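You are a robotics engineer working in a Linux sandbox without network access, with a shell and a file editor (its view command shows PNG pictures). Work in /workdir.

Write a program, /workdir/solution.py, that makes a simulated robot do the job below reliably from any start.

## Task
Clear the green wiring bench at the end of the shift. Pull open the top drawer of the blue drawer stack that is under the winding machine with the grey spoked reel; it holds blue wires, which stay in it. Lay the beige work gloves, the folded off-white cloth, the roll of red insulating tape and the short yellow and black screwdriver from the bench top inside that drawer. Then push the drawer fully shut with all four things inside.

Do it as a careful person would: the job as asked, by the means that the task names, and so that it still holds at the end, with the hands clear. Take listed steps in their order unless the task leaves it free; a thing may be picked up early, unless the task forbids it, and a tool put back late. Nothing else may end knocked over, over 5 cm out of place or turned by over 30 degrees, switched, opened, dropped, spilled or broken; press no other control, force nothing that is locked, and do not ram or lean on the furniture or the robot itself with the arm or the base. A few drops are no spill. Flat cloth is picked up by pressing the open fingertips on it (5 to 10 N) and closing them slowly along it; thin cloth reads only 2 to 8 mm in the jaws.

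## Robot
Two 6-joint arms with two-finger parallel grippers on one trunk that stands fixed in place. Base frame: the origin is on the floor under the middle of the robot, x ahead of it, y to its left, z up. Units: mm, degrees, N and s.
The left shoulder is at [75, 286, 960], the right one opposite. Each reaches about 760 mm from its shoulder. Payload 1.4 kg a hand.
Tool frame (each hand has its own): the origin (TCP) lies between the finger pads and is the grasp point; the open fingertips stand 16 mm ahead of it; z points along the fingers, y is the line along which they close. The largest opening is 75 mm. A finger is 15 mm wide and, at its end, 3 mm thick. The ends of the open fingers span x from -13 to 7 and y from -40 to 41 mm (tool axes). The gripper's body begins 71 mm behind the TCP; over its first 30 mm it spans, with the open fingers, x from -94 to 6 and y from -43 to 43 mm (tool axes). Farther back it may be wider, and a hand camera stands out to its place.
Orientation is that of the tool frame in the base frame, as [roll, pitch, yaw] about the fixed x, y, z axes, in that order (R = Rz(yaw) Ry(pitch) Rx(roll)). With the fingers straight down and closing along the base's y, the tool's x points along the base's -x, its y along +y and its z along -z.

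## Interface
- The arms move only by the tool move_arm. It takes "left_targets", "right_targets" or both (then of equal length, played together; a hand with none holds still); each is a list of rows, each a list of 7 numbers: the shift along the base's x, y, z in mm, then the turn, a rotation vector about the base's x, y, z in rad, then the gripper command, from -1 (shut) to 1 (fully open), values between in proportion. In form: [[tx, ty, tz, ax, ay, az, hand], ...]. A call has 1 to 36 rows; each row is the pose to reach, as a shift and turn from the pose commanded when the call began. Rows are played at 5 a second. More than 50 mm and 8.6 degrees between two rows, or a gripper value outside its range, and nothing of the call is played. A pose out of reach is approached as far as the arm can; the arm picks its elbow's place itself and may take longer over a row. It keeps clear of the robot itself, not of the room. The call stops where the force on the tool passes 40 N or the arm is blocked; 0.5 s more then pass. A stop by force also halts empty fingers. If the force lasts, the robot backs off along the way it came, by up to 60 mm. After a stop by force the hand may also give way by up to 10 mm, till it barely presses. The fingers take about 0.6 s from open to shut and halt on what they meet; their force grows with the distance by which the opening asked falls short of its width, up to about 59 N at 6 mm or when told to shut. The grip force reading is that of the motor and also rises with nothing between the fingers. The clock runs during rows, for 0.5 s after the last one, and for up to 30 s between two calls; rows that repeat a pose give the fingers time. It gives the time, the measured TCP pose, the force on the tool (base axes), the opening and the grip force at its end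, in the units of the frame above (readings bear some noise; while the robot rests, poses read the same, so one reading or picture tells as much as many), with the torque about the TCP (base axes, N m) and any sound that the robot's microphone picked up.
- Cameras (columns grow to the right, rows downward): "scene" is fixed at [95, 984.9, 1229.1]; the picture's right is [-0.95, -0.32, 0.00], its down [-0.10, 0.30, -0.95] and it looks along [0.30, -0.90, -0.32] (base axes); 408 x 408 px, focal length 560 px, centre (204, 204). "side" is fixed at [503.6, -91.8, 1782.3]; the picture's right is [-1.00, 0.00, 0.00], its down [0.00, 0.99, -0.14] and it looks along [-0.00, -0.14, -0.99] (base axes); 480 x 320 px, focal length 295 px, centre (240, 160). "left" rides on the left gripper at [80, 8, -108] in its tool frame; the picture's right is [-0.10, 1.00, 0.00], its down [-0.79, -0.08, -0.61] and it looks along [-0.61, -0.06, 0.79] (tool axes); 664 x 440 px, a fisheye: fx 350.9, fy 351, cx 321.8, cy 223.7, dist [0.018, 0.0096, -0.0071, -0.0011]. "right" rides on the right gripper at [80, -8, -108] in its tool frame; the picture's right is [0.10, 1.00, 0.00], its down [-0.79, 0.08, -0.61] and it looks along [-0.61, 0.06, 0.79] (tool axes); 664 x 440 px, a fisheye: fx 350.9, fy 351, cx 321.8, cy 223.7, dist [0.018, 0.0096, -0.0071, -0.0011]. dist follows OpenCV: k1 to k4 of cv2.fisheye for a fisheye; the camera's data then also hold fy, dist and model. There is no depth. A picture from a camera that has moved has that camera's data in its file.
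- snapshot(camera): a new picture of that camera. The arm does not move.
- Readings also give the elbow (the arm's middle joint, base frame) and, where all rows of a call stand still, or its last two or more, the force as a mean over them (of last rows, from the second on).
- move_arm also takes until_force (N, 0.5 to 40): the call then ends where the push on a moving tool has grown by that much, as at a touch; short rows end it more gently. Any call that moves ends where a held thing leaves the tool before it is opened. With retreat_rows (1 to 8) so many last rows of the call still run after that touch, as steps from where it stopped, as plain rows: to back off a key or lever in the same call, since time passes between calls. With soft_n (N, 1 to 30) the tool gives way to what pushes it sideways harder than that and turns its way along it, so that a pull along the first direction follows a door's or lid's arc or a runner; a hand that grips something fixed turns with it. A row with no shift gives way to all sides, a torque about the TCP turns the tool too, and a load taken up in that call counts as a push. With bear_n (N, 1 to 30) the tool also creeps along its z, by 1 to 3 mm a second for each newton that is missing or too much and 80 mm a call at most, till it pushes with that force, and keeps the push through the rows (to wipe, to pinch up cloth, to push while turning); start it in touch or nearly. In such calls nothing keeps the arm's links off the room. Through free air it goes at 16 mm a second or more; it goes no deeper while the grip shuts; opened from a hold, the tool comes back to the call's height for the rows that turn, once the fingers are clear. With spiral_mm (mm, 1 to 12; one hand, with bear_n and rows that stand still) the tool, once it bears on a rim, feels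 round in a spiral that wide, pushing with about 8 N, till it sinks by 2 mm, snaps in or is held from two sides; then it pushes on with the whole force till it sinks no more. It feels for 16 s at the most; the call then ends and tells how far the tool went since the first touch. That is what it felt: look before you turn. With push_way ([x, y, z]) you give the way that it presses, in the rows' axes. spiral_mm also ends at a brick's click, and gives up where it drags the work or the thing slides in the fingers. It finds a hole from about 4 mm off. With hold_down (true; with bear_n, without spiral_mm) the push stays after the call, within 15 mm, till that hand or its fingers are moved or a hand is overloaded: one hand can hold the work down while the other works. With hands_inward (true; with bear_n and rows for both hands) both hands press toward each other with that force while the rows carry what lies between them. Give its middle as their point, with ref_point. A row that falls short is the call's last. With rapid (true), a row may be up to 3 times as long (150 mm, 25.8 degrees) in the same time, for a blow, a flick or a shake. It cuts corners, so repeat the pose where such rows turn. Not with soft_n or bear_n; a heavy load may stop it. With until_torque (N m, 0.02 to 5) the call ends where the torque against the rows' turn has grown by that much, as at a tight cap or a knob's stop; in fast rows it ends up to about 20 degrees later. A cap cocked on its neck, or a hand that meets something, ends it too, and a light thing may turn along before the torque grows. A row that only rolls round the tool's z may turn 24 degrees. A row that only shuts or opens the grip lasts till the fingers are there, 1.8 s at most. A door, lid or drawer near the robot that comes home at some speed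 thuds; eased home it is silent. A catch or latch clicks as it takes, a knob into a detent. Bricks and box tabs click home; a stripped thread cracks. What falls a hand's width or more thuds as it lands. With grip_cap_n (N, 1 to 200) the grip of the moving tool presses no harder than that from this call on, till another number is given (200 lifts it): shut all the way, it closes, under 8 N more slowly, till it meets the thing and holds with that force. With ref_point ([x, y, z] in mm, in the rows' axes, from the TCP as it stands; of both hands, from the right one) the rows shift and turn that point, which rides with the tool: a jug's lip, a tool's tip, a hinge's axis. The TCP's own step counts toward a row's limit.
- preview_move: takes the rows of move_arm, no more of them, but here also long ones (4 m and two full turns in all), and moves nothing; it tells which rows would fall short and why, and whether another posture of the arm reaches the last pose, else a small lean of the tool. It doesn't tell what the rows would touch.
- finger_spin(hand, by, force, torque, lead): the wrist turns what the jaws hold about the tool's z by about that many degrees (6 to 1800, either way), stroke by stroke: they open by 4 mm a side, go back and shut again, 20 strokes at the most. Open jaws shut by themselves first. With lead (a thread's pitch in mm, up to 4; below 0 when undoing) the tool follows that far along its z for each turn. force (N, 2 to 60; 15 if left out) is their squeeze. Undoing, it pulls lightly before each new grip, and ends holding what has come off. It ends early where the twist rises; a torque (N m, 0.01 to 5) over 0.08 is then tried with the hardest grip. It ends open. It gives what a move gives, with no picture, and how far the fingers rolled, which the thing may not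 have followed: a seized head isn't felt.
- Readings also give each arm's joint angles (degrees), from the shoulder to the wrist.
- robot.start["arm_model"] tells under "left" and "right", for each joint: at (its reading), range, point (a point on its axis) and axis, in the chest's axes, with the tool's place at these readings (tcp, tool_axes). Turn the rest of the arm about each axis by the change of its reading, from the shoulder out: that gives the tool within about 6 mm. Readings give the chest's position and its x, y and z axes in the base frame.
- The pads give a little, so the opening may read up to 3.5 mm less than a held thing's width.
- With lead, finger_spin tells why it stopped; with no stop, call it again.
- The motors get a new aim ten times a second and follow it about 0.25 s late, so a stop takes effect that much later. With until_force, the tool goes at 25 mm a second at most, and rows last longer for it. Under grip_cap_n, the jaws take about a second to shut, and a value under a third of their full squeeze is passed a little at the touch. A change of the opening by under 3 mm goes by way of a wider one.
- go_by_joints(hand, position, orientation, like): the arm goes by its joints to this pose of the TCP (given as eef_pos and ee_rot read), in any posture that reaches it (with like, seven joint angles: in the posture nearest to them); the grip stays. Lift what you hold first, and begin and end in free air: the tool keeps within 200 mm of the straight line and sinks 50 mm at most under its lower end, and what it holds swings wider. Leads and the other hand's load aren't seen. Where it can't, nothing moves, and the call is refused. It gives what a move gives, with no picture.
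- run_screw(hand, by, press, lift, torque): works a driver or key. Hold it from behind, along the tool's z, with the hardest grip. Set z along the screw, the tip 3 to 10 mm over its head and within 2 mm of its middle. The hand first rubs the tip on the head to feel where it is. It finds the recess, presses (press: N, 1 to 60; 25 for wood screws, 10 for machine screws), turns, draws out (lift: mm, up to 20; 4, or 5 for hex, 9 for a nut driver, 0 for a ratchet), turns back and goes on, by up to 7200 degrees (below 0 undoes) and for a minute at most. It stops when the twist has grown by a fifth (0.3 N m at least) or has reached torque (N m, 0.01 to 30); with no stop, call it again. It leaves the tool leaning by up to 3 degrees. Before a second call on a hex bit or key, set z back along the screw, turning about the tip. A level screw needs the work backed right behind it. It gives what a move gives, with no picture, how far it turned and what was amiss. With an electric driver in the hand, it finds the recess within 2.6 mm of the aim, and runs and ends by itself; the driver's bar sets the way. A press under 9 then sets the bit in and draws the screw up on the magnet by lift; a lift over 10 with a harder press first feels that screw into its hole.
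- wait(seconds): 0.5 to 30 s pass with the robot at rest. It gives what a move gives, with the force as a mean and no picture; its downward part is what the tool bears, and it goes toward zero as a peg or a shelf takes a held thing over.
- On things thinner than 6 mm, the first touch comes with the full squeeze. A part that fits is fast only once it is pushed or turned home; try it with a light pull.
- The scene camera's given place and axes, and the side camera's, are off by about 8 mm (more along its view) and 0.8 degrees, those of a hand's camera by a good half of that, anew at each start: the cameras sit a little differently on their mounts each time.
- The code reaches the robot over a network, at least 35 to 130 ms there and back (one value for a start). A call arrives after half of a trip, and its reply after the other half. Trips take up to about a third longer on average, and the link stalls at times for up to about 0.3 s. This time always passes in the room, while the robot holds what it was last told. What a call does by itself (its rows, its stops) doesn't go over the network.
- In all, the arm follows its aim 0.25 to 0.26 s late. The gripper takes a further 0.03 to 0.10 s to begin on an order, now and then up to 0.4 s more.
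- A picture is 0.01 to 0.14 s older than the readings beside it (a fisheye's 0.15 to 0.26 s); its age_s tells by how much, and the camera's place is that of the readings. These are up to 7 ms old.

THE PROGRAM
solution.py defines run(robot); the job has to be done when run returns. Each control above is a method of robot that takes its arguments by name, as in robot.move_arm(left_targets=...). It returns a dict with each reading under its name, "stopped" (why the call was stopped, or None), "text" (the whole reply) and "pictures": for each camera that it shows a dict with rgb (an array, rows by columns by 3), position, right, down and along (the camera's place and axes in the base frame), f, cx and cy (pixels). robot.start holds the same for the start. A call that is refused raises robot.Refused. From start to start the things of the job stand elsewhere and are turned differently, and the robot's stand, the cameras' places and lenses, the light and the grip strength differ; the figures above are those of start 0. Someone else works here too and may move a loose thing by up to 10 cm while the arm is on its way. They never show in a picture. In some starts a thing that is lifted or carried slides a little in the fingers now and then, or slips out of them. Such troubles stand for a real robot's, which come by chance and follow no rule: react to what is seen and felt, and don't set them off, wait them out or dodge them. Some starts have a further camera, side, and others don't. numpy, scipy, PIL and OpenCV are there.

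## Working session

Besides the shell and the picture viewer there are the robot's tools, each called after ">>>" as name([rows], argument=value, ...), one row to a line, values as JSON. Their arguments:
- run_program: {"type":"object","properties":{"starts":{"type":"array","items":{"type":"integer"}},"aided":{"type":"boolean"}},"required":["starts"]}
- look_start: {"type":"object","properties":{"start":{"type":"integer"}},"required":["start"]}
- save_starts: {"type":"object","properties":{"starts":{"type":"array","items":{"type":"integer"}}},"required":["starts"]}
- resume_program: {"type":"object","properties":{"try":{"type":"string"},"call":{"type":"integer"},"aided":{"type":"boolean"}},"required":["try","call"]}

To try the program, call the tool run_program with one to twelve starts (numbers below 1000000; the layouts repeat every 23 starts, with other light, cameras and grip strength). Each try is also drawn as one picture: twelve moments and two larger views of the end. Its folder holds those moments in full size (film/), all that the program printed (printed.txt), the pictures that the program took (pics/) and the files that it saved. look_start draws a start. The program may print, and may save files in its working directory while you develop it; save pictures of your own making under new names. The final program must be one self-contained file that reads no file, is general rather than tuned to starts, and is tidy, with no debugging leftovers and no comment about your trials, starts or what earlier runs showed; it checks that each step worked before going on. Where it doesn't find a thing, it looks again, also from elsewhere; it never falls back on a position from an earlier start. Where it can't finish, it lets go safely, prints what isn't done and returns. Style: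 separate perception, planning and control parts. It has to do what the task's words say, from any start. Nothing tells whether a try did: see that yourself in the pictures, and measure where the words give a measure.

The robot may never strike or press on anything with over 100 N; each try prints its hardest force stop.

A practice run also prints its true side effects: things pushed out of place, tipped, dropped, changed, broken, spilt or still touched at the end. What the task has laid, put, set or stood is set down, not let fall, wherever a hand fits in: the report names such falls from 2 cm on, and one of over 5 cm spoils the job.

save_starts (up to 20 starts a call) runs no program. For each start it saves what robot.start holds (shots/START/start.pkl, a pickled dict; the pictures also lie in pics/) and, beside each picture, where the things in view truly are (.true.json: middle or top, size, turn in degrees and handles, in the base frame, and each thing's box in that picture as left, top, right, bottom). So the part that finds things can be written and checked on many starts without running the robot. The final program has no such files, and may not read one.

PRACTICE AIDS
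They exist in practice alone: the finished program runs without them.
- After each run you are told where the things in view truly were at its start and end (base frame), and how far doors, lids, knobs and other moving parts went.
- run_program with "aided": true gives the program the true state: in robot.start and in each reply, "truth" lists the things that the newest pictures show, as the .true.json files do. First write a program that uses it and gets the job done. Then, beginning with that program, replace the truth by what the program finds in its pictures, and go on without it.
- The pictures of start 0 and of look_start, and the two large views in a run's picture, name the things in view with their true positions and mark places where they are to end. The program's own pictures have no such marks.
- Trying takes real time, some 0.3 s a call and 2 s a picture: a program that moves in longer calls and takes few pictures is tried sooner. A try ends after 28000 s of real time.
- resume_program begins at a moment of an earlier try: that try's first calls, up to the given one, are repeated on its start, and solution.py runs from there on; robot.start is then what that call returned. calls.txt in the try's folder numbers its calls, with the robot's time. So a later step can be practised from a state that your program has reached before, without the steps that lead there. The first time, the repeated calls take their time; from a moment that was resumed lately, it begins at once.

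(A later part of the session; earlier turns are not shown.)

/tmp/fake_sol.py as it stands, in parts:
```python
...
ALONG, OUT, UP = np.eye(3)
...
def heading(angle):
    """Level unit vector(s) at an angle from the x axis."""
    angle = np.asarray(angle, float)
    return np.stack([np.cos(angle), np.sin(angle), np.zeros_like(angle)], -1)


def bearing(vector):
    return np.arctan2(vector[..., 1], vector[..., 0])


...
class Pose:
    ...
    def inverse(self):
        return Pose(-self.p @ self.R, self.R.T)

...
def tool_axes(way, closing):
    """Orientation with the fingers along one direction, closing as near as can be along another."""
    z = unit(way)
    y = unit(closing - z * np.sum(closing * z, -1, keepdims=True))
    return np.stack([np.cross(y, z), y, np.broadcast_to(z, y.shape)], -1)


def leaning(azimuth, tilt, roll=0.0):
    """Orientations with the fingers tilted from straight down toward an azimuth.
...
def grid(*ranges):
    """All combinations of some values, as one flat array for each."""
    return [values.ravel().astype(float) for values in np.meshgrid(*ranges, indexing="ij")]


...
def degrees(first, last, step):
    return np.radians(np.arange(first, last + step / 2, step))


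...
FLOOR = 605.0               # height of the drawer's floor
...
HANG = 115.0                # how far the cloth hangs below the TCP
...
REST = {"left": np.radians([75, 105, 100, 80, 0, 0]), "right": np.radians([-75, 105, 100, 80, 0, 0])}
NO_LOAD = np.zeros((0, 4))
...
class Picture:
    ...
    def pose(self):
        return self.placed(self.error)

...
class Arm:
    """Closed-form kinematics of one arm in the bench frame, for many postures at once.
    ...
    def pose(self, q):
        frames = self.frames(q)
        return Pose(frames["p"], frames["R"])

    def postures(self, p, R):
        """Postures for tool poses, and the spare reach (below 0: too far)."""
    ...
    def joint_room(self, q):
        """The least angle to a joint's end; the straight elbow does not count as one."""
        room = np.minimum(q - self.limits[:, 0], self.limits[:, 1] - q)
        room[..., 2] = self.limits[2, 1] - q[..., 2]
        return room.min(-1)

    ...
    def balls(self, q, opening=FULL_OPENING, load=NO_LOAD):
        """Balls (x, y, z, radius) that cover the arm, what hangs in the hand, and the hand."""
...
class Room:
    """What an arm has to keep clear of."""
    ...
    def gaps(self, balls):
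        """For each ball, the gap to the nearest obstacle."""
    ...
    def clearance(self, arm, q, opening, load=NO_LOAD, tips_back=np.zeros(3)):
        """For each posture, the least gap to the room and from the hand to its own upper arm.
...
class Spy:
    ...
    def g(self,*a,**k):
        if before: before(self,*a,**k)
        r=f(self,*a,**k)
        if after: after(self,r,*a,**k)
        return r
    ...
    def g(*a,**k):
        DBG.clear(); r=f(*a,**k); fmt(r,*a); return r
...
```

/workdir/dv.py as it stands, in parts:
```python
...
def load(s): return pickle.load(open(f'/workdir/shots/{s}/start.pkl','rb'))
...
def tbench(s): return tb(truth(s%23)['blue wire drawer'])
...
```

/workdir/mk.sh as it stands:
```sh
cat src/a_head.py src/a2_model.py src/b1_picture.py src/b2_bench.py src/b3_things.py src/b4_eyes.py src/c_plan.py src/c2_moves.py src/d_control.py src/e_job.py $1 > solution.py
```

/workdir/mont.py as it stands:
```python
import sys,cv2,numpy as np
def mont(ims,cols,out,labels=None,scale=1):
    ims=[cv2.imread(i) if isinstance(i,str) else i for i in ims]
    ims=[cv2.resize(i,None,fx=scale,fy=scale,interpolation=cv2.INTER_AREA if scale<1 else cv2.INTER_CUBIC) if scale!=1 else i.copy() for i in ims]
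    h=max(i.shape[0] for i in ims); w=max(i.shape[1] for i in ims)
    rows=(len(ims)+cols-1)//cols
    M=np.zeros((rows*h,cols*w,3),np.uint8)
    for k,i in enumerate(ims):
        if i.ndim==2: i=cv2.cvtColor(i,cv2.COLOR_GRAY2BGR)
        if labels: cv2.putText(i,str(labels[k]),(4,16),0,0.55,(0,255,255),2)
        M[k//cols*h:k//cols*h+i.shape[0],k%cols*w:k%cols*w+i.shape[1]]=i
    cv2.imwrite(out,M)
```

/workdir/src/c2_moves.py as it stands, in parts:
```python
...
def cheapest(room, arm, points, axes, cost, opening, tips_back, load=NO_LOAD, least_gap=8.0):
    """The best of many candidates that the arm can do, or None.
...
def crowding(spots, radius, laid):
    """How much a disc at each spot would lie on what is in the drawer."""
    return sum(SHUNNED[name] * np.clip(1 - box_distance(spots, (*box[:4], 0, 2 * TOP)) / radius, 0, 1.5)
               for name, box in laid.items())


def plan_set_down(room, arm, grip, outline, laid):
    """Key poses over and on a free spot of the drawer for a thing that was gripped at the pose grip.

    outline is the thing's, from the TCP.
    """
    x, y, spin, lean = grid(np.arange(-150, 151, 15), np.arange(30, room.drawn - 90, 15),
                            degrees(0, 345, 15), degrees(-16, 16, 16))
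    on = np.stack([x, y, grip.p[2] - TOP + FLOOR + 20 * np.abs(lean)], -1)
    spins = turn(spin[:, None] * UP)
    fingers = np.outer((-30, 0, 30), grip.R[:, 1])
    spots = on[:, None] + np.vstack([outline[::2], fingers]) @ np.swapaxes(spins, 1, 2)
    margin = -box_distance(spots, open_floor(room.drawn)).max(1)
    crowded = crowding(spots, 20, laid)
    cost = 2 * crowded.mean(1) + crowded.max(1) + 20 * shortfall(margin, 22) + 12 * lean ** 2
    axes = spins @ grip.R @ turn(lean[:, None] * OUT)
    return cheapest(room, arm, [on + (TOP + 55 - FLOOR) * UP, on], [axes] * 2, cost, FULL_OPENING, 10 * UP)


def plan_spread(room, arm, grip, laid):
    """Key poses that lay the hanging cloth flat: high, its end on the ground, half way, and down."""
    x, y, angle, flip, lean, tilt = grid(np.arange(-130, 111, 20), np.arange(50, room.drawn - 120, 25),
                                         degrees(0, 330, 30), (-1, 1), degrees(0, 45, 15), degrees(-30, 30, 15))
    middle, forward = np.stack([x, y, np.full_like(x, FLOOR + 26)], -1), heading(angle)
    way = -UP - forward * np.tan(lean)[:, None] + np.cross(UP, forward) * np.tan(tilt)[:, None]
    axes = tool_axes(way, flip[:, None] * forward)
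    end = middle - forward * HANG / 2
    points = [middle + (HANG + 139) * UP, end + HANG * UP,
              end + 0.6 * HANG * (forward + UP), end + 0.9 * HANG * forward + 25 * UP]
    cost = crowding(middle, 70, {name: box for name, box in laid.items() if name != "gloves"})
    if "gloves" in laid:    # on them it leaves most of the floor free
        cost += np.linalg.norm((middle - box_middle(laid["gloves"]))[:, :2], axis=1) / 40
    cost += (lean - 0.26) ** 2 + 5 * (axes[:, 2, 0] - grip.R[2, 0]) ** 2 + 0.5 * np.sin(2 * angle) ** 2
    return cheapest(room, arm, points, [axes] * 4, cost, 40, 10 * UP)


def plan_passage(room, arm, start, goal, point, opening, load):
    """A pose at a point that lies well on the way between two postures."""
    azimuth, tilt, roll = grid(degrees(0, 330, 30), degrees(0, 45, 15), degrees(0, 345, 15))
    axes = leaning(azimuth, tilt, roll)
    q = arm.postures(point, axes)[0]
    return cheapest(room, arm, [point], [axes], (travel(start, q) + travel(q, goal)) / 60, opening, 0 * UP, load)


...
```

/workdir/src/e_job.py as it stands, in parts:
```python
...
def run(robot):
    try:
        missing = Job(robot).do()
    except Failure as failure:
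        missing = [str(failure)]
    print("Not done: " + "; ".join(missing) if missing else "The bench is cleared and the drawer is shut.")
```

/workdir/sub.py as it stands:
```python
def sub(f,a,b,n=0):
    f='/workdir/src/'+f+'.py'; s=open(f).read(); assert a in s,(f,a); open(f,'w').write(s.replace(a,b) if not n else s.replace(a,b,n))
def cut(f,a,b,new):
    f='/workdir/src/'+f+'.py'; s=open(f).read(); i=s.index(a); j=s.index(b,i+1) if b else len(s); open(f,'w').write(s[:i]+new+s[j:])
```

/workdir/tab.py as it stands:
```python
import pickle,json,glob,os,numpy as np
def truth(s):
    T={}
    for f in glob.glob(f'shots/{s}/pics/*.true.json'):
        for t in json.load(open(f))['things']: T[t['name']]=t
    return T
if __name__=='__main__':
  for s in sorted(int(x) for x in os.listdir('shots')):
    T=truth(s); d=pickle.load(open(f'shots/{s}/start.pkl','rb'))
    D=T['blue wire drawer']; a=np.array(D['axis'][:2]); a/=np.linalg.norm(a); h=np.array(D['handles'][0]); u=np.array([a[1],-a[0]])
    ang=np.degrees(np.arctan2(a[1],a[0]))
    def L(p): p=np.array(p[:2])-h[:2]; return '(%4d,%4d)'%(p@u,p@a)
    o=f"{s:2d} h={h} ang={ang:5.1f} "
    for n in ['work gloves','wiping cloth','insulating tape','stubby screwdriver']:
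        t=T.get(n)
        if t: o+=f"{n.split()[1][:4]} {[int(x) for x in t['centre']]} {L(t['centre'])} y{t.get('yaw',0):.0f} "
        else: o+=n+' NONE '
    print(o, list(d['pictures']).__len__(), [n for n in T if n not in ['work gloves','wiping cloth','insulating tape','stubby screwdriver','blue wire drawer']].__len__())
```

```bash
cd /workdir; cat > t20.py <<'EOF'
from dv import *
import dv
s=12;d=load(s); B=tbench(s).inverse(); arm=Arm(d,'right',B); oth=Arm(d,'left',B); dr=380
room=Room(B,dr,[(-92,92,dr-35,dr+7,690,708)],oth.balls(REST['left']))
grip=arm.pose(np.radians([-15,43,61,60,10,-58]))
def ch(room,arm,points,axes,cost,opening,tb_,load=NO_LOAD,least_gap=8):
    p=np.stack(points,1); R=np.stack(axes,1); q,sp=arm.postures(p,R); j=arm.joint_room(q); print((sp>6).mean(0)*100,(j>.05).mean(0)*100)
    ok=(sp>6).all(1)&(j>.05).all(1); print(ok.sum()); g=room.clearance(arm,q[ok],opening,load,tb_); i=np.argsort(-g.min(1))[:5]; print(g[i],p[ok][i,-1])
    b=arm.balls(q[ok][i[0]],opening); print(room.gaps(b).round())
dv.cheapest=ch
plan_spread(room,arm,grip,{'wires':(-142,142,168,274,0,0)})
EOF
python t20.py
```

```text
[12.5 12.9 15.7 16.9] [25.7 39.8 40.5 43.3]
2189
[[133.1  70.4  59.2   5.2]
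 [118.   54.9  59.2   5.2]
 [137.3  53.4  24.6   5.2]
 [137.9  70.2  48.1   5.2]
 [138.   43.7  35.9   5.1]] [[-76. 200. 656.]
 [-76. 175. 656.]
 [-76. 250. 656.]
 [-76. 225. 656.]
 [-76. 150. 656.]]
[[143. 186. 215. 240. 272. 272. 275. 273. 244. 276. 256. 236. 216. 253. 233. 213. 231. 222. 195. 227. 133. 180. 214. 246. 205. 237. 193. 231. 188. 220. 182. 220. 182. 203. 171.
  189. 161.]
 [ 75.  93. 122. 173. 186. 202. 184. 161. 141. 182. 136. 116.  96. 148. 129. 112. 167. 151. 136. 130.  80. 122. 153. 131.  91. 135.  98. 153. 121. 130. 103. 141. 117. 130. 112.
  125. 111.]
 [104. 132. 168. 198. 180. 175. 153. 104.  64. 107. 105.  87.  71. 125.  97.  69. 119.  92.  66.  64.  61.  71.  75. 104.  73. 117.  80. 133.  80. 121. 100. 124.  92. 110.  81.
   97.  72.]
 [ 99. 126. 161. 182. 157. 148. 116.  62.  10.  51.  84.  57.  32.  79.  55.  32.  78.  55.  32.  11.  26.  35.  33.  93.  44.  96.  45.  96.  45.  91.  58.  80.  48.  66.  37.
   53.  28.]]
```

```bash
cd /workdir; cat >> t20.py <<'EOF'
print(np.degrees(arm.limits).T)
for ang,flip,lean,tilt in [(90,1,15,-15),(90,-1,15,-15),(90,1,0,-30),(90,-1,0,-30),(180,1,30,0),(180,-1,30,0)]:
    f=heading(np.radians(ang)); way=-UP-f*np.tan(np.radians(lean))+np.cross(UP,f)*np.tan(np.radians(tilt)); R=tool_axes(way,flip*f)
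    m=np.array([-70,125,631.]); e=m-f*HANG/2; P=np.array([m+254*UP,e+HANG*UP,e+.6*HANG*(f+UP),e+.9*HANG*f+25*UP])
    q,sp=arm.postures(P,R); print(ang,flip,lean,tilt,sp,np.degrees(q[[0,3]]).round().tolist(),room.clearance(arm,q,40,tips_back=10*UP))
EOF
python t20.py | tail -8
```

```text
[[-148.   -28.   -11.7  -74.3  -88.  -118. ]
 [ 173.   178.   161.3  101.7   88.   118. ]]
90 1 15 -15 [-58.7 -37.6 -35.7 -41.3] [[44.0, 17.0, 0.0, 91.0, -14.0, -1.0], [49.0, -7.0, 0.0, 69.0, -15.0, 4.0]] [ 91.4  60.9  28.1 -11.2]
90 -1 15 -15 [29.4 47.7 47.7 39. ] [[44.0, 36.0, 39.0, 72.0, -14.0, 179.0], [49.0, 11.0, 45.0, 42.0, -16.0, -176.0]] [131.   52.8  20.2  13.7]
90 1 0 -30 [ 2.  17.  26.1 22.9] [[40.0, 23.0, 10.0, 73.0, 3.0, -5.0], [44.0, 8.0, 34.0, 34.0, 0.0, -0.0]] [104.6  41.5  -2.5 -26.2]
90 -1 0 -30 [87.2 90.8 96.5 88.2] [[39.0, 48.0, 68.0, 40.0, 3.0, 175.0], [44.0, 17.0, 68.0, 9.0, 0.0, 179.0]] [147.2  30.1   3.   -6.1]
180 1 30 0 [ 47.3   9.1  75.  101.4] [[44.0, 41.0, 49.0, 51.0, 0.0, -91.0], [44.0, 22.0, 73.0, 9.0, 0.0, -91.0]] [139.8  53.1  37.   -4.8]
180 -1 30 0 [38.4  0.8 65.7 91.5] [[34.0, 38.0, 44.0, 54.0, 5.0, 81.0], [33.0, 21.0, 69.0, 12.0, 6.0, 80.0]] [135.   51.1  39.6  -4.8]
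```

```bash
cd /workdir; python - <<'EOF'
from sub import *
cut('c2_moves','    x, y, angle, flip, lean, tilt','    cost = crowding(middle','''    x, y, angle, flip, tilt, more = grid(np.arange(-130, 111, 15), np.arange(50, room.drawn - 120, 25),
                                         degrees(0, 330, 30), (-1, 1), degrees(0, 40, 5), degrees(0, 15, 15))
    middle, forward = np.stack([x, y, np.full_like(x, FLOOR + 26)], -1), heading(angle)
    upper, lower = (tool_axes(leaning(bearing(middle - arm.foot), slope)[..., 2], flip[:, None] * forward)
                    for slope in (tilt + more, tilt))
    end = middle - forward * HANG / 2
    points = [middle + (HANG + 139) * UP, end + HANG * UP,
              end + 0.6 * HANG * (forward + UP), end + 0.9 * HANG * forward + 25 * UP]
''')
cut('c2_moves','    cost += (lean - 0.26)','def plan_passage','''    cost += 2 * (np.sum(lower[..., 2] * forward, 1) + 0.26) ** 2 + more + 0.5 * np.sin(2 * angle) ** 2
    cost += 5 * (upper[:, 2, 0] - grip.R[2, 0]) ** 2
    return cheapest(room, arm, points, [upper, upper, lower, lower], cost, 40, 10 * UP)


''')
EOF
F="s/The bench is cleared and the drawer is shut./OK/; s/\. / /g; s/  */ /g; s/set_down/sd/g; s/drawer/dr/g; s/gloves/gl/g"; echo "$F" > f.sed
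python fake.py "[]"; (timeout 400 python fake.py "[12,0,15,4]" "{}" x > /tmp/a.txt & timeout 400 python fake.py "[6,18,3,20]" "{}" x > /tmp/b.txt; wait); sort -n /tmp/a.txt /tmp/b.txt | sed -f f.sed | cut -c1-420
```

```text
0 14s dr 0.4 | gl 1.1 | gl 1.1 | pinch 1.8 | spread 2.2 [-26 100 656.] | drag 3.4 | now at [-86.6 -79.7 0 ] | grasp 0.2 | sd 1.8 [-105 120 624.] | grasp 0.1 | sd 4.9 [-60 240 630.] | dr 0.4 | OK | clock 196
3 17s dr 4.3 | gl 4.3 | gl 4.3 | pinch 2.2 | spread 1.6 [ 20 54 656.] | grasp 0.2 | sd 1.5 [-105 120 624.] | grasp 0.1 | sd 4.1 [105 135 630.] | dr 4.3 | OK | clock 185
4 12s dr 0.8 | dr 6.0 | gl 1.1 | gl 1.1 | pinch 1.8 | spread 1.9 [-11 100 656.] | grasp 0.3 | sd 1.3 [-90 120 624.] | grasp 0.1 | sd 4.7 [-60 195 624.] | dr 0.8 | dr 6.0 | OK | clock 180
6 13s dr 0.3 | dr 3.5 | gl 0.9 | gl 0.9 | pinch 2.1 | spread 2.1 [-26 100 656.] | drag 12.8 | now at [-118 -94.6 0 ] | grasp 0.2 | sd 1.8 [-105 120 624.] | grasp 0.1 | sd 5.0 [-75 240 630.] | dr 0.3 | dr 3.5 | OK | clock 201
12 16s dr 0.1 | gl 1.2 | gl 1.2 | pinch 1.9 | spread 4.3 [-86 100 656.] | drag 4.4 | now at [-134.1 -86.1 0 ] | grasp 0.2 | sd 6.3 [-75 270 630.] | grasp 0.2 | sd 8.2 [-90 75 630.] | dr 0.1 | OK | clock 197
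15 23s dr 4.8 | dr 5.0 | gl 2.8 | gl 2.8 | the cloth is out of reach | grasp 0.2 | sd 3.6 [-105 45 624.] | grasp 2.2 | sd 5.3 [ 0 120 629.] | drag 7.7 | now at [-420 -139 3.1] | pinch 3.4 | spread 6.6 [-56 50 656.] | dr 4.8 | dr 5.0 | OK | clock 197
18 23s dr 4.8 | dr 5.0 | gl 2.8 | gl 2.8 | drag 7.8 | now at [-420 -139 3.1] | pinch 4.9 | spread 4.7 [ 20 121 656.] | grasp 0.2 | sd 3.6 [-105 45 624.] | grasp 0.1 | sd 8.5 [ 0 135 630.] | dr 4.8 | dr 5.0 | OK | clock 208
20 9s dr 1.0 | dr 1.8 | gl 0.9 | gl 0.9 | pinch 2.9 | spread 1.6 [ 35 146 656.] | drag 2.9 | now at [ -7.7 -98.4 0 ] | grasp 0.2 | sd 1.3 [-90 120 624.] | grasp 0.5 | sd 4.0 [-120 240 626.] | dr 1.0 | dr 1.8 | OK | clock 221
```

```bash
cd /workdir; sh mk.sh src/x_dev.py
```

```text
(no output)
```

>>> run_program(starts=[4,18], aided=true)

```text
start 4: the program ran to its end; ended at 377 s after 216 calls; force stops 2, the hardest at 40 N; side effects: none; picture: runs/012_start4/film.png
truly, at the start (base frame, mm): blue wire drawer middle [732.0, -181.0, 641.0], slid to 0.0 (shut 0.0, open 400.0); work gloves middle [450.0, -263.0, 813.0], turned 45.0 degrees; wiping cloth middle [495.0, -538.0, 803.0], its own corners [[494.0, -631.0, 801.0], [499.0, -627.0, 803.0], [496.0, -625.0, 804.0], [491.0, -625.0, 806.0]], 27% lying open; insulating tape middle [622.0, -122.0, 809.0], turned -18.0 degrees; stubby screwdriver middle [286.0, -466.0, 816.0], turned 171.0 degrees; terminal crimper power switch middle [281.0, -634.0, 1030.0], turned to 0.0 degrees (shut 0.0, open 90.0)
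truly, at the end (base frame, mm): blue wire drawer middle [732.0, -181.0, 641.0], slid to -0.0 (shut 0.0, open 400.0); work gloves middle [830.0, -217.0, 633.0], turned 42.0 degrees; wiping cloth middle [800.0, -179.0, 646.0], its own corners [[779.0, -148.0, 608.0], [846.0, -233.0, 664.0], [777.0, -186.0, 626.0], [800.0, -157.0, 614.0]], 21% lying open; insulating tape middle [685.0, -293.0, 630.0], turned -76.0 degrees; stubby screwdriver middle [672.0, -165.0, 624.0], turned -71.0 degrees; terminal crimper power switch middle [281.0, -634.0, 1030.0], turned to 0.0 degrees (shut 0.0, open 90.0); terminal crimper crimp button middle [235.0, -687.0, 1035.0], slid to -0.0 (shut 0.0, open 4.0); terminal crimper ram middle [310.0, -706.0, 925.0], slid to -0.0 (shut 0.0, open 22.0); motor wire middle [-59.0, -788.0, 807.0], turned -135.0 degrees; motor wire middle [-37.0, -808.0, 807.0], turned -132.0 degrees; motor wire middle [-16.0, -828.0, 807.0], turned -137.0 degrees; wire tray middle [-28.0, -820.0, 807.0], turned -135.0 degrees; motor wire middle [5.0, -853.0, 807.0], turned -138.0 degrees
truly, parts that move: blue wire drawer slides from 0 (shut) to 400 (open) mm: 0 at the start, 0 to 374.1 on the way, -0 at the end; terminal crimper power switch turns from 0 (shut) to 90 (open) degrees: 0 at the start, 0 to 0 on the way, 0 at the end; terminal crimper crimp button slides from 0 (shut) to 4 (open) mm: -0 at the start, -0 to -0 on the way, -0 at the end; terminal crimper ram slides from 0 (shut) to 22 (open) mm: -0 at the start, -0 to -0 on the way, -0 at the end; gland drawer slides from 0 (shut) to 400 (open) mm: 0 at the start, 0 to 0 on the way, 0 at the end; bearing heater power switch turns from 0 (shut) to 90 (open) degrees: 0 at the start, 0 to 0 on the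 way, 0 at the end; bearing heater start button slides from 0 (shut) to 4 (open) mm: -0 at the start, -0 to -0 on the way, -0 at the end; lead coiler zero button slides from 0 (shut) to 4 (open) mm: -0 at the start, -0 to -0 on the way, -0 at the end
 F=[0.3 0.1 1.1] o=56.4 g=0 
  look 31 #192 l at [ 45. 396. 723.] fits [193 198] d [-0.2  0.1 -0.1] [-0.9  3.3 -0.2] sum [-1.1 -0.2 -1.8] [-9.5 -8.5  1.9] drawn 368.8 374.0
  #193 339s l n5 d=[-10.3 -27.1 -24.4] p=[ 46.5 376.4 699. ] F=[ 1.8  1.1 -1.4] o=56.4 g=0 
  #194 340s l n1 d=[-2.   0.9 -1.9] p=[ 45.7 376.9 697.8] F=[0.5 0.5 1.5] o=56.4 g=0 
  #195 344s l n5 d=[0. 0. 0.] p=[ 45.1 376.9 697.7] F=[0.2 0.3 1.5] o=11.7 g=28 
    grip handle 11.7
  #196 350s l n25 d=[  -0.  -328.8    0. ] p=[ 37.6  54.5 705.2] F=[-2.7  9.8  7.2] o=11.7 g=27 
  #197 351s l n3 d=[  0. -16.   0.] p=[ 37.5  38.3 705.6] F=[-3.5 11.1  7.2] o=11.7 g=27 
  #198 352s l n2 d=[-0. -4.  0.] p=[ 37.1  34.7 705.9] F=[-2.4  9.   6.5] o=11.7 g=28 
  #199 353s l n2 d=[-0. -4.  0.] p=[ 37.3  29.5 706.3] F=[-3.5 11.1  6.1] o=11.7 g=27 
  #200 354s l n2 d=[-0. -4.  0.] p=[ 37.3  26.8 706. ] F=[-3.5 10.6  7.1] o=11.7 g=26 
  #201 355s l n2 d=[-0. -4.  0.] p=[ 37.4  22.9 705.9] F=[-3.7 10.6  6.2] o=11.7 g=27 
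  #202 356s l n2 d=[-0. -4.  0.] p=[ 37.1  19.3 706. ] F=[-2.8 10.   6.2] o=11.7 g=27 
  #203 357s l n2 d=[-0. -4.  0.] p=[ 37.2  14.9 706.1] F=[-4.2 10.1  6.1] o=11.7 g=27 
  #204 358s l n2 d=[-0. -4.  0.] p=[ 37.   10.6 706.3] F=[-2.7 10.   6.4] o=11.7 g=27 
  #205 359s l n2 d=[-0. -4.  0.] p=[ 37.    5.8 706.2] F=[-3.2 11.8  6. ] o=11.4 g=27 
  #206 360s l n2 d=[-0. -4.  0.] p=[ 36.8   2.5 706.5] F=[-2.8 10.3  6.8] o=11.4 g=27 
  #207 361s l n2 d=[-0. -4.  0.] p=[ 36.9  -1.6 706.5] F=[-3.5  9.6  6.8] o=11.4 g=27 
  #208 362s l n2 d=[-0. -4.  0.] p=[ 36.7  -6.2 706.7] F=[-3.2 11.6  6.4] o=11.4 g=27 
  #209 363s l n2 d=[-0. -4.  0.] p=[ 36.7  -6.5 705.9] F=[-3.4 14.3  8.9] o=11.7 g=27 
  #210 364s l n2 d=[-0. -4.  0.] p=[ 36.6  -7.  705.5] F=[-4.3 17.1  8.9] o=11.7 g=26 
  #211 365s l n2 d=[-0. -4.  0.] p=[ 36.6  -7.4 705.1] F=[-2.7 17.6  9.5] o=11.4 g=27 
    press [ 5.3  6.1  6.   5.4  9.1 12.6 16.2] 10.8 [ 27.1 -15.8 707. ]
  #212 366s l n1 d=[-0.   5.4  0. ] p=[ 36.6  -7.7 705.7] F=[ 5.4 -1.5  1.3] o=11.4 g=26 
  #213 367s l n3 d=[0. 0. 0.] p=[ 40.9  -8.1 693.3] F=[2.3 2.5 1. ] o=55.8 g=0 
  #214 368s l n3 d=[11.6 37.3 22.4] p=[ 51.3  21.6 708.8] F=[ 3.9 -6.5 -4.4] o=55.8 g=0 
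  look 32 #215 l at [ 47.  25. 698.] fits [444 188] d [ 2.8 -1.1  0.2] [  5.3  12.1 -12.3] sum [ 1.7 -1.3 -1.6] [ -4.2   3.6 -10.4] drawn -1.4 -0.0
  #216 377s l n29 d=[ 15.7 689.2 284.7] p=[  73.1  708.6 1001.2] F=[ 3.4 -0.   2.3] o=55.8 g=0 
The bench is cleared and the drawer is shut.
clock 376.8 calls 216

start 18: the program ran to its end; ended at 803 s after 396 calls; force stops 0; side effects: none; picture: runs/012_start18/film.png
truly, at the start (base frame, mm): blue wire drawer middle [745.0, 190.0, 641.0], slid to 0.0 (shut 0.0, open 400.0); work gloves middle [604.0, -67.0, 813.0], turned 90.0 degrees; wiping cloth middle [830.0, -230.0, 803.0], its own corners [[896.0, -296.0, 801.0], [897.0, -290.0, 803.0], [893.0, -290.0, 804.0], [889.0, -294.0, 806.0]], 27% lying open; insulating tape middle [626.0, 182.0, 809.0], turned -154.0 degrees; stubby screwdriver middle [587.0, -339.0, 816.0], turned 180.0 degrees
truly, at the end (base frame, mm): blue wire drawer middle [745.0, 190.0, 641.0], slid to 0.0 (shut 0.0, open 400.0); work gloves middle [817.0, 249.0, 633.0], turned 78.0 degrees; wiping cloth middle [769.0, 135.0, 641.0], its own corners [[708.0, 199.0, 606.0], [723.0, 202.0, 621.0], [735.0, 193.0, 623.0], [738.0, 165.0, 620.0]], 21% lying open; insulating tape middle [745.0, 225.0, 614.0], turned -87.0 degrees; stubby screwdriver middle [743.0, 59.0, 619.0], turned -152.0 degrees
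truly, parts that move: blue wire drawer slides from 0 (shut) to 400 (open) mm: 0 at the start, 0 to 273.9 on the way, 0 at the end; lead coiler zero button slides from 0 (shut) to 4 (open) mm: -0 at the start, -0 to -0 on the way, -0 at the end; gland drawer slides from 0 (shut) to 400 (open) mm: 0 at the start, 0 to 0 on the way, 0 at the end; bearing heater power switch turns from 0 (shut) to 90 (open) degrees: 0 at the start, 0 to 0 on the way, 0 at the end; solder drawer slides from 0 (shut) to 400 (open) mm: 0 at the start, 0 to 0 on the way, 0 at the end; lead coiler crank turns from 0 (shut) to 360 (open) degrees: 0 at the start, 0 to 0 on the way, 0 at the end; terminal crimper power switch turns from 0 (shut) to 90 (open) degrees: 0 at the start, 0 to 0 on the way, 0 at the end; terminal crimper crimp button slides from 0 (shut) to 4 (open) mm: -0 at the start, -0 to -0 on the way, -0 at the end
 756s r n5 d=[0. 0. 0.] p=[  4.7 273.3 699.6] F=[-1.5  0.2  1.8] o=11.8 g=31 
    grip handle 11.8
  #374 760s r n17 d=[  -0.  -230.1    0. ] p=[  4.3  52.7 695.7] F=[-12.2  11.3   7.7] o=11.5 g=30 
  #375 761s r n3 d=[  0. -16.   0.] p=[  4.4  37.3 695.9] F=[-10.4   9.3   8.2] o=11.5 g=30 
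  #376 762s r n2 d=[ 0. -4.  0.] p=[  4.4  33.5 695.7] F=[-10.    9.7   5.9] o=11.5 g=30 
  #377 763s r n2 d=[ 0. -4.  0.] p=[  4.1  29.9 695.6] F=[-8.8  9.1  6.4] o=11.5 g=30 
  #378 764s r n2 d=[ 0. -4.  0.] p=[  4.2  25.6 695.5] F=[-14.4  12.9   9.4] o=11.5 g=30 
  #379 765s r n2 d=[ 0. -4.  0.] p=[  4.4  20.6 695.6] F=[-9.   9.1  7. ] o=11.5 g=30 
  #380 766s r n2 d=[ 0. -4.  0.] p=[  4.2  18.  695.8] F=[-8.1  9.1  5.8] o=11.5 g=30 
  #381 767s r n2 d=[ 0. -4.  0.] p=[  4.1  13.7 695.9] F=[-8.5 10.   5.5] o=11.5 g=29 
  #382 768s r n2 d=[ 0. -4.  0.] p=[  4.2   9.9 695.8] F=[-8.9  9.2  6.4] o=11.5 g=30 
  #383 769s r n2 d=[ 0. -4.  0.] p=[  4.3   3.7 695.6] F=[-9.8 10.9  7.2] o=11.5 g=29 
  #384 770s r n2 d=[ 0. -4.  0.] p=[  4.    1.3 695.8] F=[-8.6  9.1  5.5] o=11.5 g=30 
  #385 771s r n2 d=[ 0. -4.  0.] p=[  4.1  -1.9 695.6] F=[-14.2  14.6   8.8] o=11.5 g=30 
  #386 773s r n2 d=[ 0. -4.  0.] p=[  3.8  -6.9 695.6] F=[-13.9  13.2   8.8] o=11.5 g=30 
  #387 774s r n2 d=[ 0. -4.  0.] p=[  3.9  -9.  695.4] F=[-16.   16.2  10.6] o=11.5 g=29 
  #388 775s r n2 d=[ 0. -4.  0.] p=[  3.7  -9.4 695.1] F=[-15.3  17.6  11.3] o=11.5 g=29 
  #389 776s r n2 d=[ 0. -4.  0.] p=[  3.4  -9.4 695.6] F=[-5.  11.   7.5] o=11.5 g=30 
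    press [ 9.6 11.2 12.  11.  12.9 16.5 20.5] 9.5 [ -0.9 -11.5 694. ]
  #390 777s r n1 d=[0.  4.8 0. ] p=[  4.   -9.7 695.4] F=[-5.  10.4  5.8] o=11.5 g=29 
! #391 779s r n3 d=[0. 0. 0.] p=[  4.2  -5.8 694.6] F=[ 0.   0.5 -0.2] o=56.2 g=0  right hand out of reach, approached as far as the arm can:row 1 (row 1: the arm is stretched; short by 0.0 mm and 3.0 
  #392 780s r n4 d=[-20.1  31.1  25.6] p=[-19.6   8.3 709.8] F=[ 7.4 -6.  -3.7] o=56.2 g=0 
  look 92 #393 r at [-24.  11. 708.] fits [190 136] d [-1.  -0.1 -1.6] [-0.4  5.2 -0. ] sum [-0.9 -1.1 -1.1] [-4.7  3.1 -1.6] drawn 1.4 0.0
there is no free way for the right arm
  #394 792s r n3 d=[0. 0. 0.] p=[-20.4   9.  708.6] F=[-3.   1.9  1.2] o=70.3 g=0 
  #395 793s r n5 d=[-19.9  32.5  24.2] p=[-42.8  38.7 734.2] F=[ 5.5 -4.3 -4. ] o=70.3 g=0 
  #396 803s r n36 d=[-662.3  375.2  259.3] p=[-703.9  414.2 1003. ] F=[-4.2 -2.5  2.3] o=70.3 g=0 
The bench is cleared and the drawer is shut.
clock 803.2 calls 396
```

```bash
cd /workdir; ls runs | tail -3; cat > lg.sh <<'EOF'
# lg.sh RUN [from,to] [all]
d=$(ls -d runs/$1* | tail -1); f=$d/log.txt; [ -f $f ] || f=$d/printed.txt
if [ -n "$3" ]; then cat -n $f; else cat -n $f | grep -v "^ *[0-9]*.  #"; fi | awk -v r="${2:-1,99999}" 'BEGIN{split(r,a,",")} $1>=a[1]&&$1<=a[2]' | sed 's/\t/ /; s/  */ /g; s/\. / /g; s/\.\]/]/g; s/\[ /[/g' | cut -c1-${4:-170}
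EOF
sh lg.sh 012_start4
```

```text
011_start0
012_start18
012_start4
 1 base [-382.6 432.8 0 ] -45.4 [-390.3 431.3 0 ]
 2 -- open_drawer #0
 3 plan_drawer 0.9 [45 404 729] [24 48 119 20 -41 -16]
 4 plan_drawer 5.8 [7 387 726] [73 20 49 22 -29 11]
 8 look 0 #4 l at [48 48 723] fits [410 162] d [1.3 -1.5 -1.2] [-3.3 4.2 -9 ] sum [1.3 -1.5 -1.2] [-3.3 4.2 -9 ] drawn 0.0 0.0
 11 look 1 #7 l at [48 44 726] fits [423 161] d [0 -0 -0] [-1.2 -0.9 -0.4] sum [1.3 -1.5 -1.2] [-4.5 3.2 -9.3] drawn 0.0 0.0
 15 grip handle 11.7
 20 look 2 #15 l at [30 409 743] fits [210 227] d [-2.3 1.6 -1 ] [-3.9 -9.1 13.5] sum [-0.9 0.2 -2.2] [-8.4 -5.8 4.1] drawn 369.6 374.1
 21 -- search_drawer wires #15
 24 look 3 #18 l at [85 281 927] fits [177 62] d [-0.9 0.2 -1.6] [-8.7 -0.6 -0.1] sum [-0.9 0.2 -1.6] [-8.7 -0.6 -0.1] drawn 371.0 374.1
 25 in drawer [('wires', np.float64(0.0))] None
 27 look 4 #20 l at [-154 241 911] fits [251 43] d [3.5 -0.3 -2.8] [1.6 5.5 -4.4] sum [3.5 -0.3 -2.8] [1.6 5.5 -4.4] drawn 370.7 374.1
 28 in drawer [('wires', np.float64(240.0))] None
 30 look 5 #22 l at [-14 191 821] fits [133 39] d [2.1 0.6 -3 ] [-6.8 5.9 -0.1] sum [2.1 0.6 -3 ] [-6.8 5.9 -0.1] drawn 371.5 374.1
 31 in drawer [('wires', np.float64(1632.0))] [-116 140 164 267]
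 32 -- search_bench gloves #22
 34 look 6 #24 l at [19 147 1030] fits [443 0] d [2.4 -0.8 -2.9] [-2.7 3.4 -7.3] sum [2.4 -0.8 -2.9] [-2.7 3.4 -7.3] drawn 371.5 374.1
 35 sight gloves (-263 -79 -1) e(-5 -7 -1) cloth (-421 -298 -1) e(-1 1 -1) tape (-35 -94 0) e(2 1 0) 
 36 -- search_bench screwdriver #24
 38 look 7 #26 l at [19 149 1046] fits [452 0] d [2.5 -0.9 -2.9] [-1.5 3 -8.7] sum [2.5 -0.9 -2.9] [-1.5 3 -8.7] drawn 371.5 374.1
 39 sight gloves (-262 -80 -1) e(-4 -7 -1) cloth (-419 -298 1) e(1 1 1) tape (-35 -94 0) e(2 1 0) 
 42 look 8 #29 r at [-493 -24 990] fits [451 0] d [1.8 -1 2.3] [-3.5 -1.3 -0.7] sum [1.8 -1 2.3] [-3.5 -1.3 -0.7] drawn 371.5 374.1
 43 sight gloves (-255 -74 3) e(3 -1 3) cloth (-420 -298 -2) e(1 1 -2) tape (-37 -97 0) e(0 -2 0) screwdriver (-505 -120 123) e(-0 -2 -4) 
 44 == gloves #29 62.4
 45 plan_gloves 1.1 [64 138 809] [-10 48 87 18 -24 -62]
 48 look 9 #32 l at [-119 117 1067] fits [239 39] d [0.4 -1.5 -1.4] [-2.3 1.9 -2.4] sum [0.4 -1.5 -1.4] [-2.3 1.9 -2.4] drawn 374.6 374.1
 49 sight gloves (-263 -70 2) e(-5 3 2) 
 50 plan_gloves 1.0 [61 139 809] [-11 49 89 16 -23 -63]
 53 look 10 #35 l at [-248 35 806] fits [230 0] d [3.5 -4.6 -0.2] [0.5 -0.5 -19.8] sum [3.5 -4.6 -0.2] [0.5 -0.5 -19.8] drawn 374.6 374.1
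 54 still True [18 15 17 17 22 20 23 28 28 32 27 32 28 20 18 17 12 14 3 -9 -18 -30 -37]
 62 press [3.8 3.8 3.2 3 9.5] 6.6 [-248.3 -5.9 815.1]
 65 ! #45 87s l n5 d=[0 0 0] p=[-250.2 -1.6 837.1] F=[1.6 10.3 4.5] o=32.7 g=0 stopped in row 1 (left hand): the force on the tool passed its limit at 40 N (the readings
 66 the left arm was stopped: stopped in row 1 (left hand): the force on the tool passed its limit at 40 N (the readings are from after the stop); the commanded pose is n
 69 == gloves #47 89.4
 70 plan_gloves 1.0 [61 139 809] [-11 49 89 16 -23 -63]
 73 look 11 #50 l at [-131 118 1068] fits [247 35] d [0.9 -1.2 -1.7] [-3.2 1.3 -3.3] sum [0.9 -1.2 -1.7] [-3.2 1.3 -3.3] drawn 375.1 374.1
 74 sight gloves (-263 -71 3) e(-6 1 3) 
 75 plan_gloves 1.0 [63 139 809] [-11 48 88 17 -24 -62]
 78 look 12 #53 l at [-244 37 813] fits [209 0] d [3.4 -4.5 -0.2] [0.9 -0.8 -19.7] sum [3.4 -4.5 -0.2] [0.9 -0.8 -19.7] drawn 375.1 374.1
 79 still True [20 17 22 13 21 23 25 25 27 30 23 33 38 30 25 13 10 1 2 -3 -24 -37 -38]
 86 ! #60 108s l n1 d=[0 -6.9 -1.3] p=[-248.9 -4.4 835 ] F=[0.9 1 -0.5] o=61.8 g=0 stopped in row 1 (left hand): the force on the tool passed its limit at 40 N (the readi
 87 the left arm was stopped: stopped in row 1 (left hand): the force on the tool passed its limit at 40 N (the readings are from after the stop); the commanded pose is n
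 90 == gloves #62 111.3
 91 plan_gloves 1.0 [63 139 809] [-11 48 88 17 -24 -62]
 93 look 13 #64 l at [-130 116 1064] fits [242 37] d [1 -1.3 -1.7] [-4.2 1.3 -2.3] sum [1 -1.3 -1.7] [-4.2 1.3 -2.3] drawn 376.1 374.1
 94 sight gloves (-265 -73 0) e(-7 -1 0) 
 95 plan_gloves 1.0 [57 139 809] [-12 50 91 14 -20 -64]
 98 look 14 #67 l at [-246 38 818] fits [205 0] d [3.4 -4.5 -0.3] [1.1 -0.9 -19.4] sum [3.4 -4.5 -0.3] [1.1 -0.9 -19.4] drawn 376.1 374.1
 99 still True [14 20 23 17 18 20 27 28 34 42 38 43 46 44 42 31 32 15 13 12 0 -20 -28]
 106 press [3.1 2.9 2.4 3.2 8.5] 6.1 [-249.5 -6.6 813.3]
 110 grip gloves 28.8
 118 look 15 #84 l at [53 142 809] fits [214 12] d [-1.4 3.8 -2.7] [-4.4 7.1 12.2] sum [2 -0.7 -3 ] [-3.3 6.1 -7.2] drawn 373.1 374.1
 119 in drawer [('gloves', np.float64(19312.0))] [-8 172 -16 112]
 120 laid gloves [-95 170 -30 120] true [44.5 65.8 635 ] tilt 21 [598.0, 673.0]
 121 == cloth #84 153.5
 122 plan_pinch 1.8 [-437 -242 820] [-29 52 77 56 13 -70]
 125 look 16 #87 r at [-459 -238 923] fits [162 43] d [1.3 -1.5 2.3] [-3.2 -4.7 -0.9] sum [1.3 -1.5 2.3] [-3.2 -4.7 -0.9] drawn 369.8 374.1
 126 sight cloth (-420 -301 2) e(1 -2 2) 
 130 look 17 #91 r at [-441 -244 852] fits [113 34] d [0.1 0.1 0 ] [0.7 0.9 -0.8] sum [1.4 -1.4 2.3] [-2.5 -3.9 -1.7] drawn 367.4 374.1
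 131 sight cloth (-422 -300 1) e(-2 -1 1) 
 141 press [13.1 12.3 12.5 12.3 15.5 22.1] 9.8 [-441.6 -248.4 821.3]
 144 grip cloth 7.8
 146 plan_spread 2.0 [-11 100 656] [31 22 79 -7 4 75]
 148 look 18 #105 r at [31 99 885] fits [215 0] d [-0.5 1.8 2.1] [-1.4 -4 -5 ] sum [-0.5 1.8 2.1] [-1.4 -4 -5 ] drawn 367.4 374.1
 154 look 19 #111 r at [23 101 817] fits [106 0] d [0.1 -0 -0.4] [1.5 1.4 -0.7] sum [-0.4 1.8 1.7] [0.2 -2.6 -5.8] drawn 367.4 374.1
 155 in drawer [('cloth', np.float64(17680.0))] [0 168 0 148]
 156 laid cloth [-29 111 30 170] true [44.5 105.4 652 ] top 688.0 open 0.21
 157 == tape #111 211.8
 158 plan_grasp 0.2 [-43 -94 817] [17 30 40 50 -1 2]
 161 look 20 #114 r at [-97 -63 956] fits [197 5] d [0.7 1 2.6] [-6.2 -1.7 -2.6] sum [0.7 1 2.6] [-6.2 -1.7 -2.6] drawn 368.4 374.1
 162 sight tape (-37 -96 0) e(-0 -1 0) 
 165 look 21 #117 r at [-44 -95 850] fits [124 0] d [-0.2 0.2 -0.2] [-0.7 -2.5 -1.2] sum [0.4 1.2 2.5] [-7 -4.2 -3.8] drawn 368.4 374.1
 166 sight tape (-37 -96 0) e(-1 -1 0) 
 176 press [4 8.6 9.5 10.3 13.3 19.9] 9.6 [-40.4 -94.2 816.2]
 179 grip tape 61.2
 181 plan_set_down 1.7 [-105 120 622] [44 18 64 43 -31 88]
 183 look 22 #131 r at [-101 121 878] fits [336 0] d [0.7 2.4 1.8] [-4.2 -0.7 -2.9] sum [0.7 2.4 1.8] [-4.2 -0.7 -2.9] drawn 368.4 374.1
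 194 press [8.5 8 7.9 7.6 8.8 12.3 17.1] 9.5 [-105.9 116.2 647.9]
 199 look 23 #146 r at [-110 115 870] fits [398 0] d [-0 -0.1 0 ] [0 -1.1 0.1] sum [0.7 2.3 1.8] [-4.2 -1.8 -2.9] drawn 368.4 374.0
 200 in drawer [('tape', np.float64(0.0))] None
 201 -- search_drawer tape #146
 203 look 24 #148 r at [-90 11 934] fits [262 28] d [-0 -0.2 1.9] [-0.7 -1.6 1 ] sum [-0 -0.2 1.9] [-0.7 -1.6 1 ] drawn 363.9 374.0
 204 in drawer [('tape', np.float64(2480.0))] [-146 -72 74 150]
 205 laid tape [-136 -74 89 151] true [-112.4 112.4 630 ] tilt 33 [604.0, 655.0]
 206 == screwdriver #148 262.7
 207 plan_grasp 0.1 [-508 -115 817] [-36 77 115 38 6 -23]
 210 look 25 #151 r at [-524 -92 962] fits [228 0] d [0.9 -1.6 2.5] [-0.9 -1.8 -3.1] sum [0.9 -1.6 2.5] [-0.9 -1.8 -3.1] drawn 363.9 374.0
 211 sight screwdriver (-505 -121 125) e(-1 -3 -1) 
 214 look 26 #154 r at [-508 -116 851] fits [151 0] d [0 0.1 -0.2] [0.1 -0.1 -0.4] sum [0.9 -1.5 2.3] [-0.8 -1.9 -3.5] drawn 363.9 374.0
 215 sight screwdriver (-506 -120 125) e(-1 -2 -2) 
 222 press [-0.4 -0.3 0 4.9 11.5] 11.5 [-508.1 -116.8 814.8]
 225 grip screwdriver 34.8
 227 plan_set_down 5.2 [-30 225 626] [46 11 47 40 27 -60]
 229 look 27 #165 r at [-37 210 890] fits [0 100] d [-2.1 0.8 2.4] [-5.2 -8 6.7] sum [-2.1 0.8 2.4] [-5.2 -8 6.7] drawn 369.5 374.0
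 242 press [-0.7 -0.3 0.9 3.8 6 8.4 14.6] 10.8 [-21.2 229.2 635.7]
 247 look 28 #182 r at [-30 228 863] fits [0 107] d [-0.7 -0.1 -0.2] [0 -1.4 -0.7] sum [-2.8 0.7 2.2] [-5.2 -9.5 6.1] drawn 370.5 374.0
 248 in drawer [('screwdriver', np.float64(0.0))] None
 249 -- search_drawer screwdriver #182
 252 look 29 #185 r at [-87 8 929] fits [258 26] d [0 -0 1.6] [1.8 -2.2 1 ] sum [0 -0 1.6] [1.8 -2.2 1 ] drawn 364.0 374.0
 253 in drawer [('screwdriver', np.float64(624.0))] [-44 8 196 268]
 254 laid screwdriver [-61 -4 163 254] true [-31.1 213.5 624 ] tilt 10 [600.0, 649.0]
 255 -- shut_drawer #185
 256 plan_drawer 0.8 [49 46 726] [-13 17 64 -6 -41 -69]
 257 plan_drawer 4.8 [-4 33 719] [43 19 78 -33 -35 -51]
 261 look 30 #189 l at [34 383 727] fits [262 213] d [-0.9 -0.3 -1.7] [-8.5 -11.7 2.2] sum [-0.9 -0.3 -1.7] [-8.5 -11.7 2.2] drawn 364.3 374.0
 264 look 31 #192 l at [45 396 723] fits [193 198] d [-0.2 0.1 -0.1] [-0.9 3.3 -0.2] sum [-1.1 -0.2 -1.8] [-9.5 -8.5 1.9] drawn 368.8 374.0
 268 grip handle 11.7
 285 press [5.3 6.1 6 5.4 9.1 12.6 16.2] 10.8 [27.1 -15.8 707 ]
 289 look 32 #215 l at [47 25 698] fits [444 188] d [2.8 -1.1 0.2] [5.3 12.1 -12.3] sum [1.7 -1.3 -1.6] [-4.2 3.6 -10.4] drawn -1.4 -0.0
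 291 The bench is cleared and the drawer is shut.
 292 clock 376.8 calls 216
```

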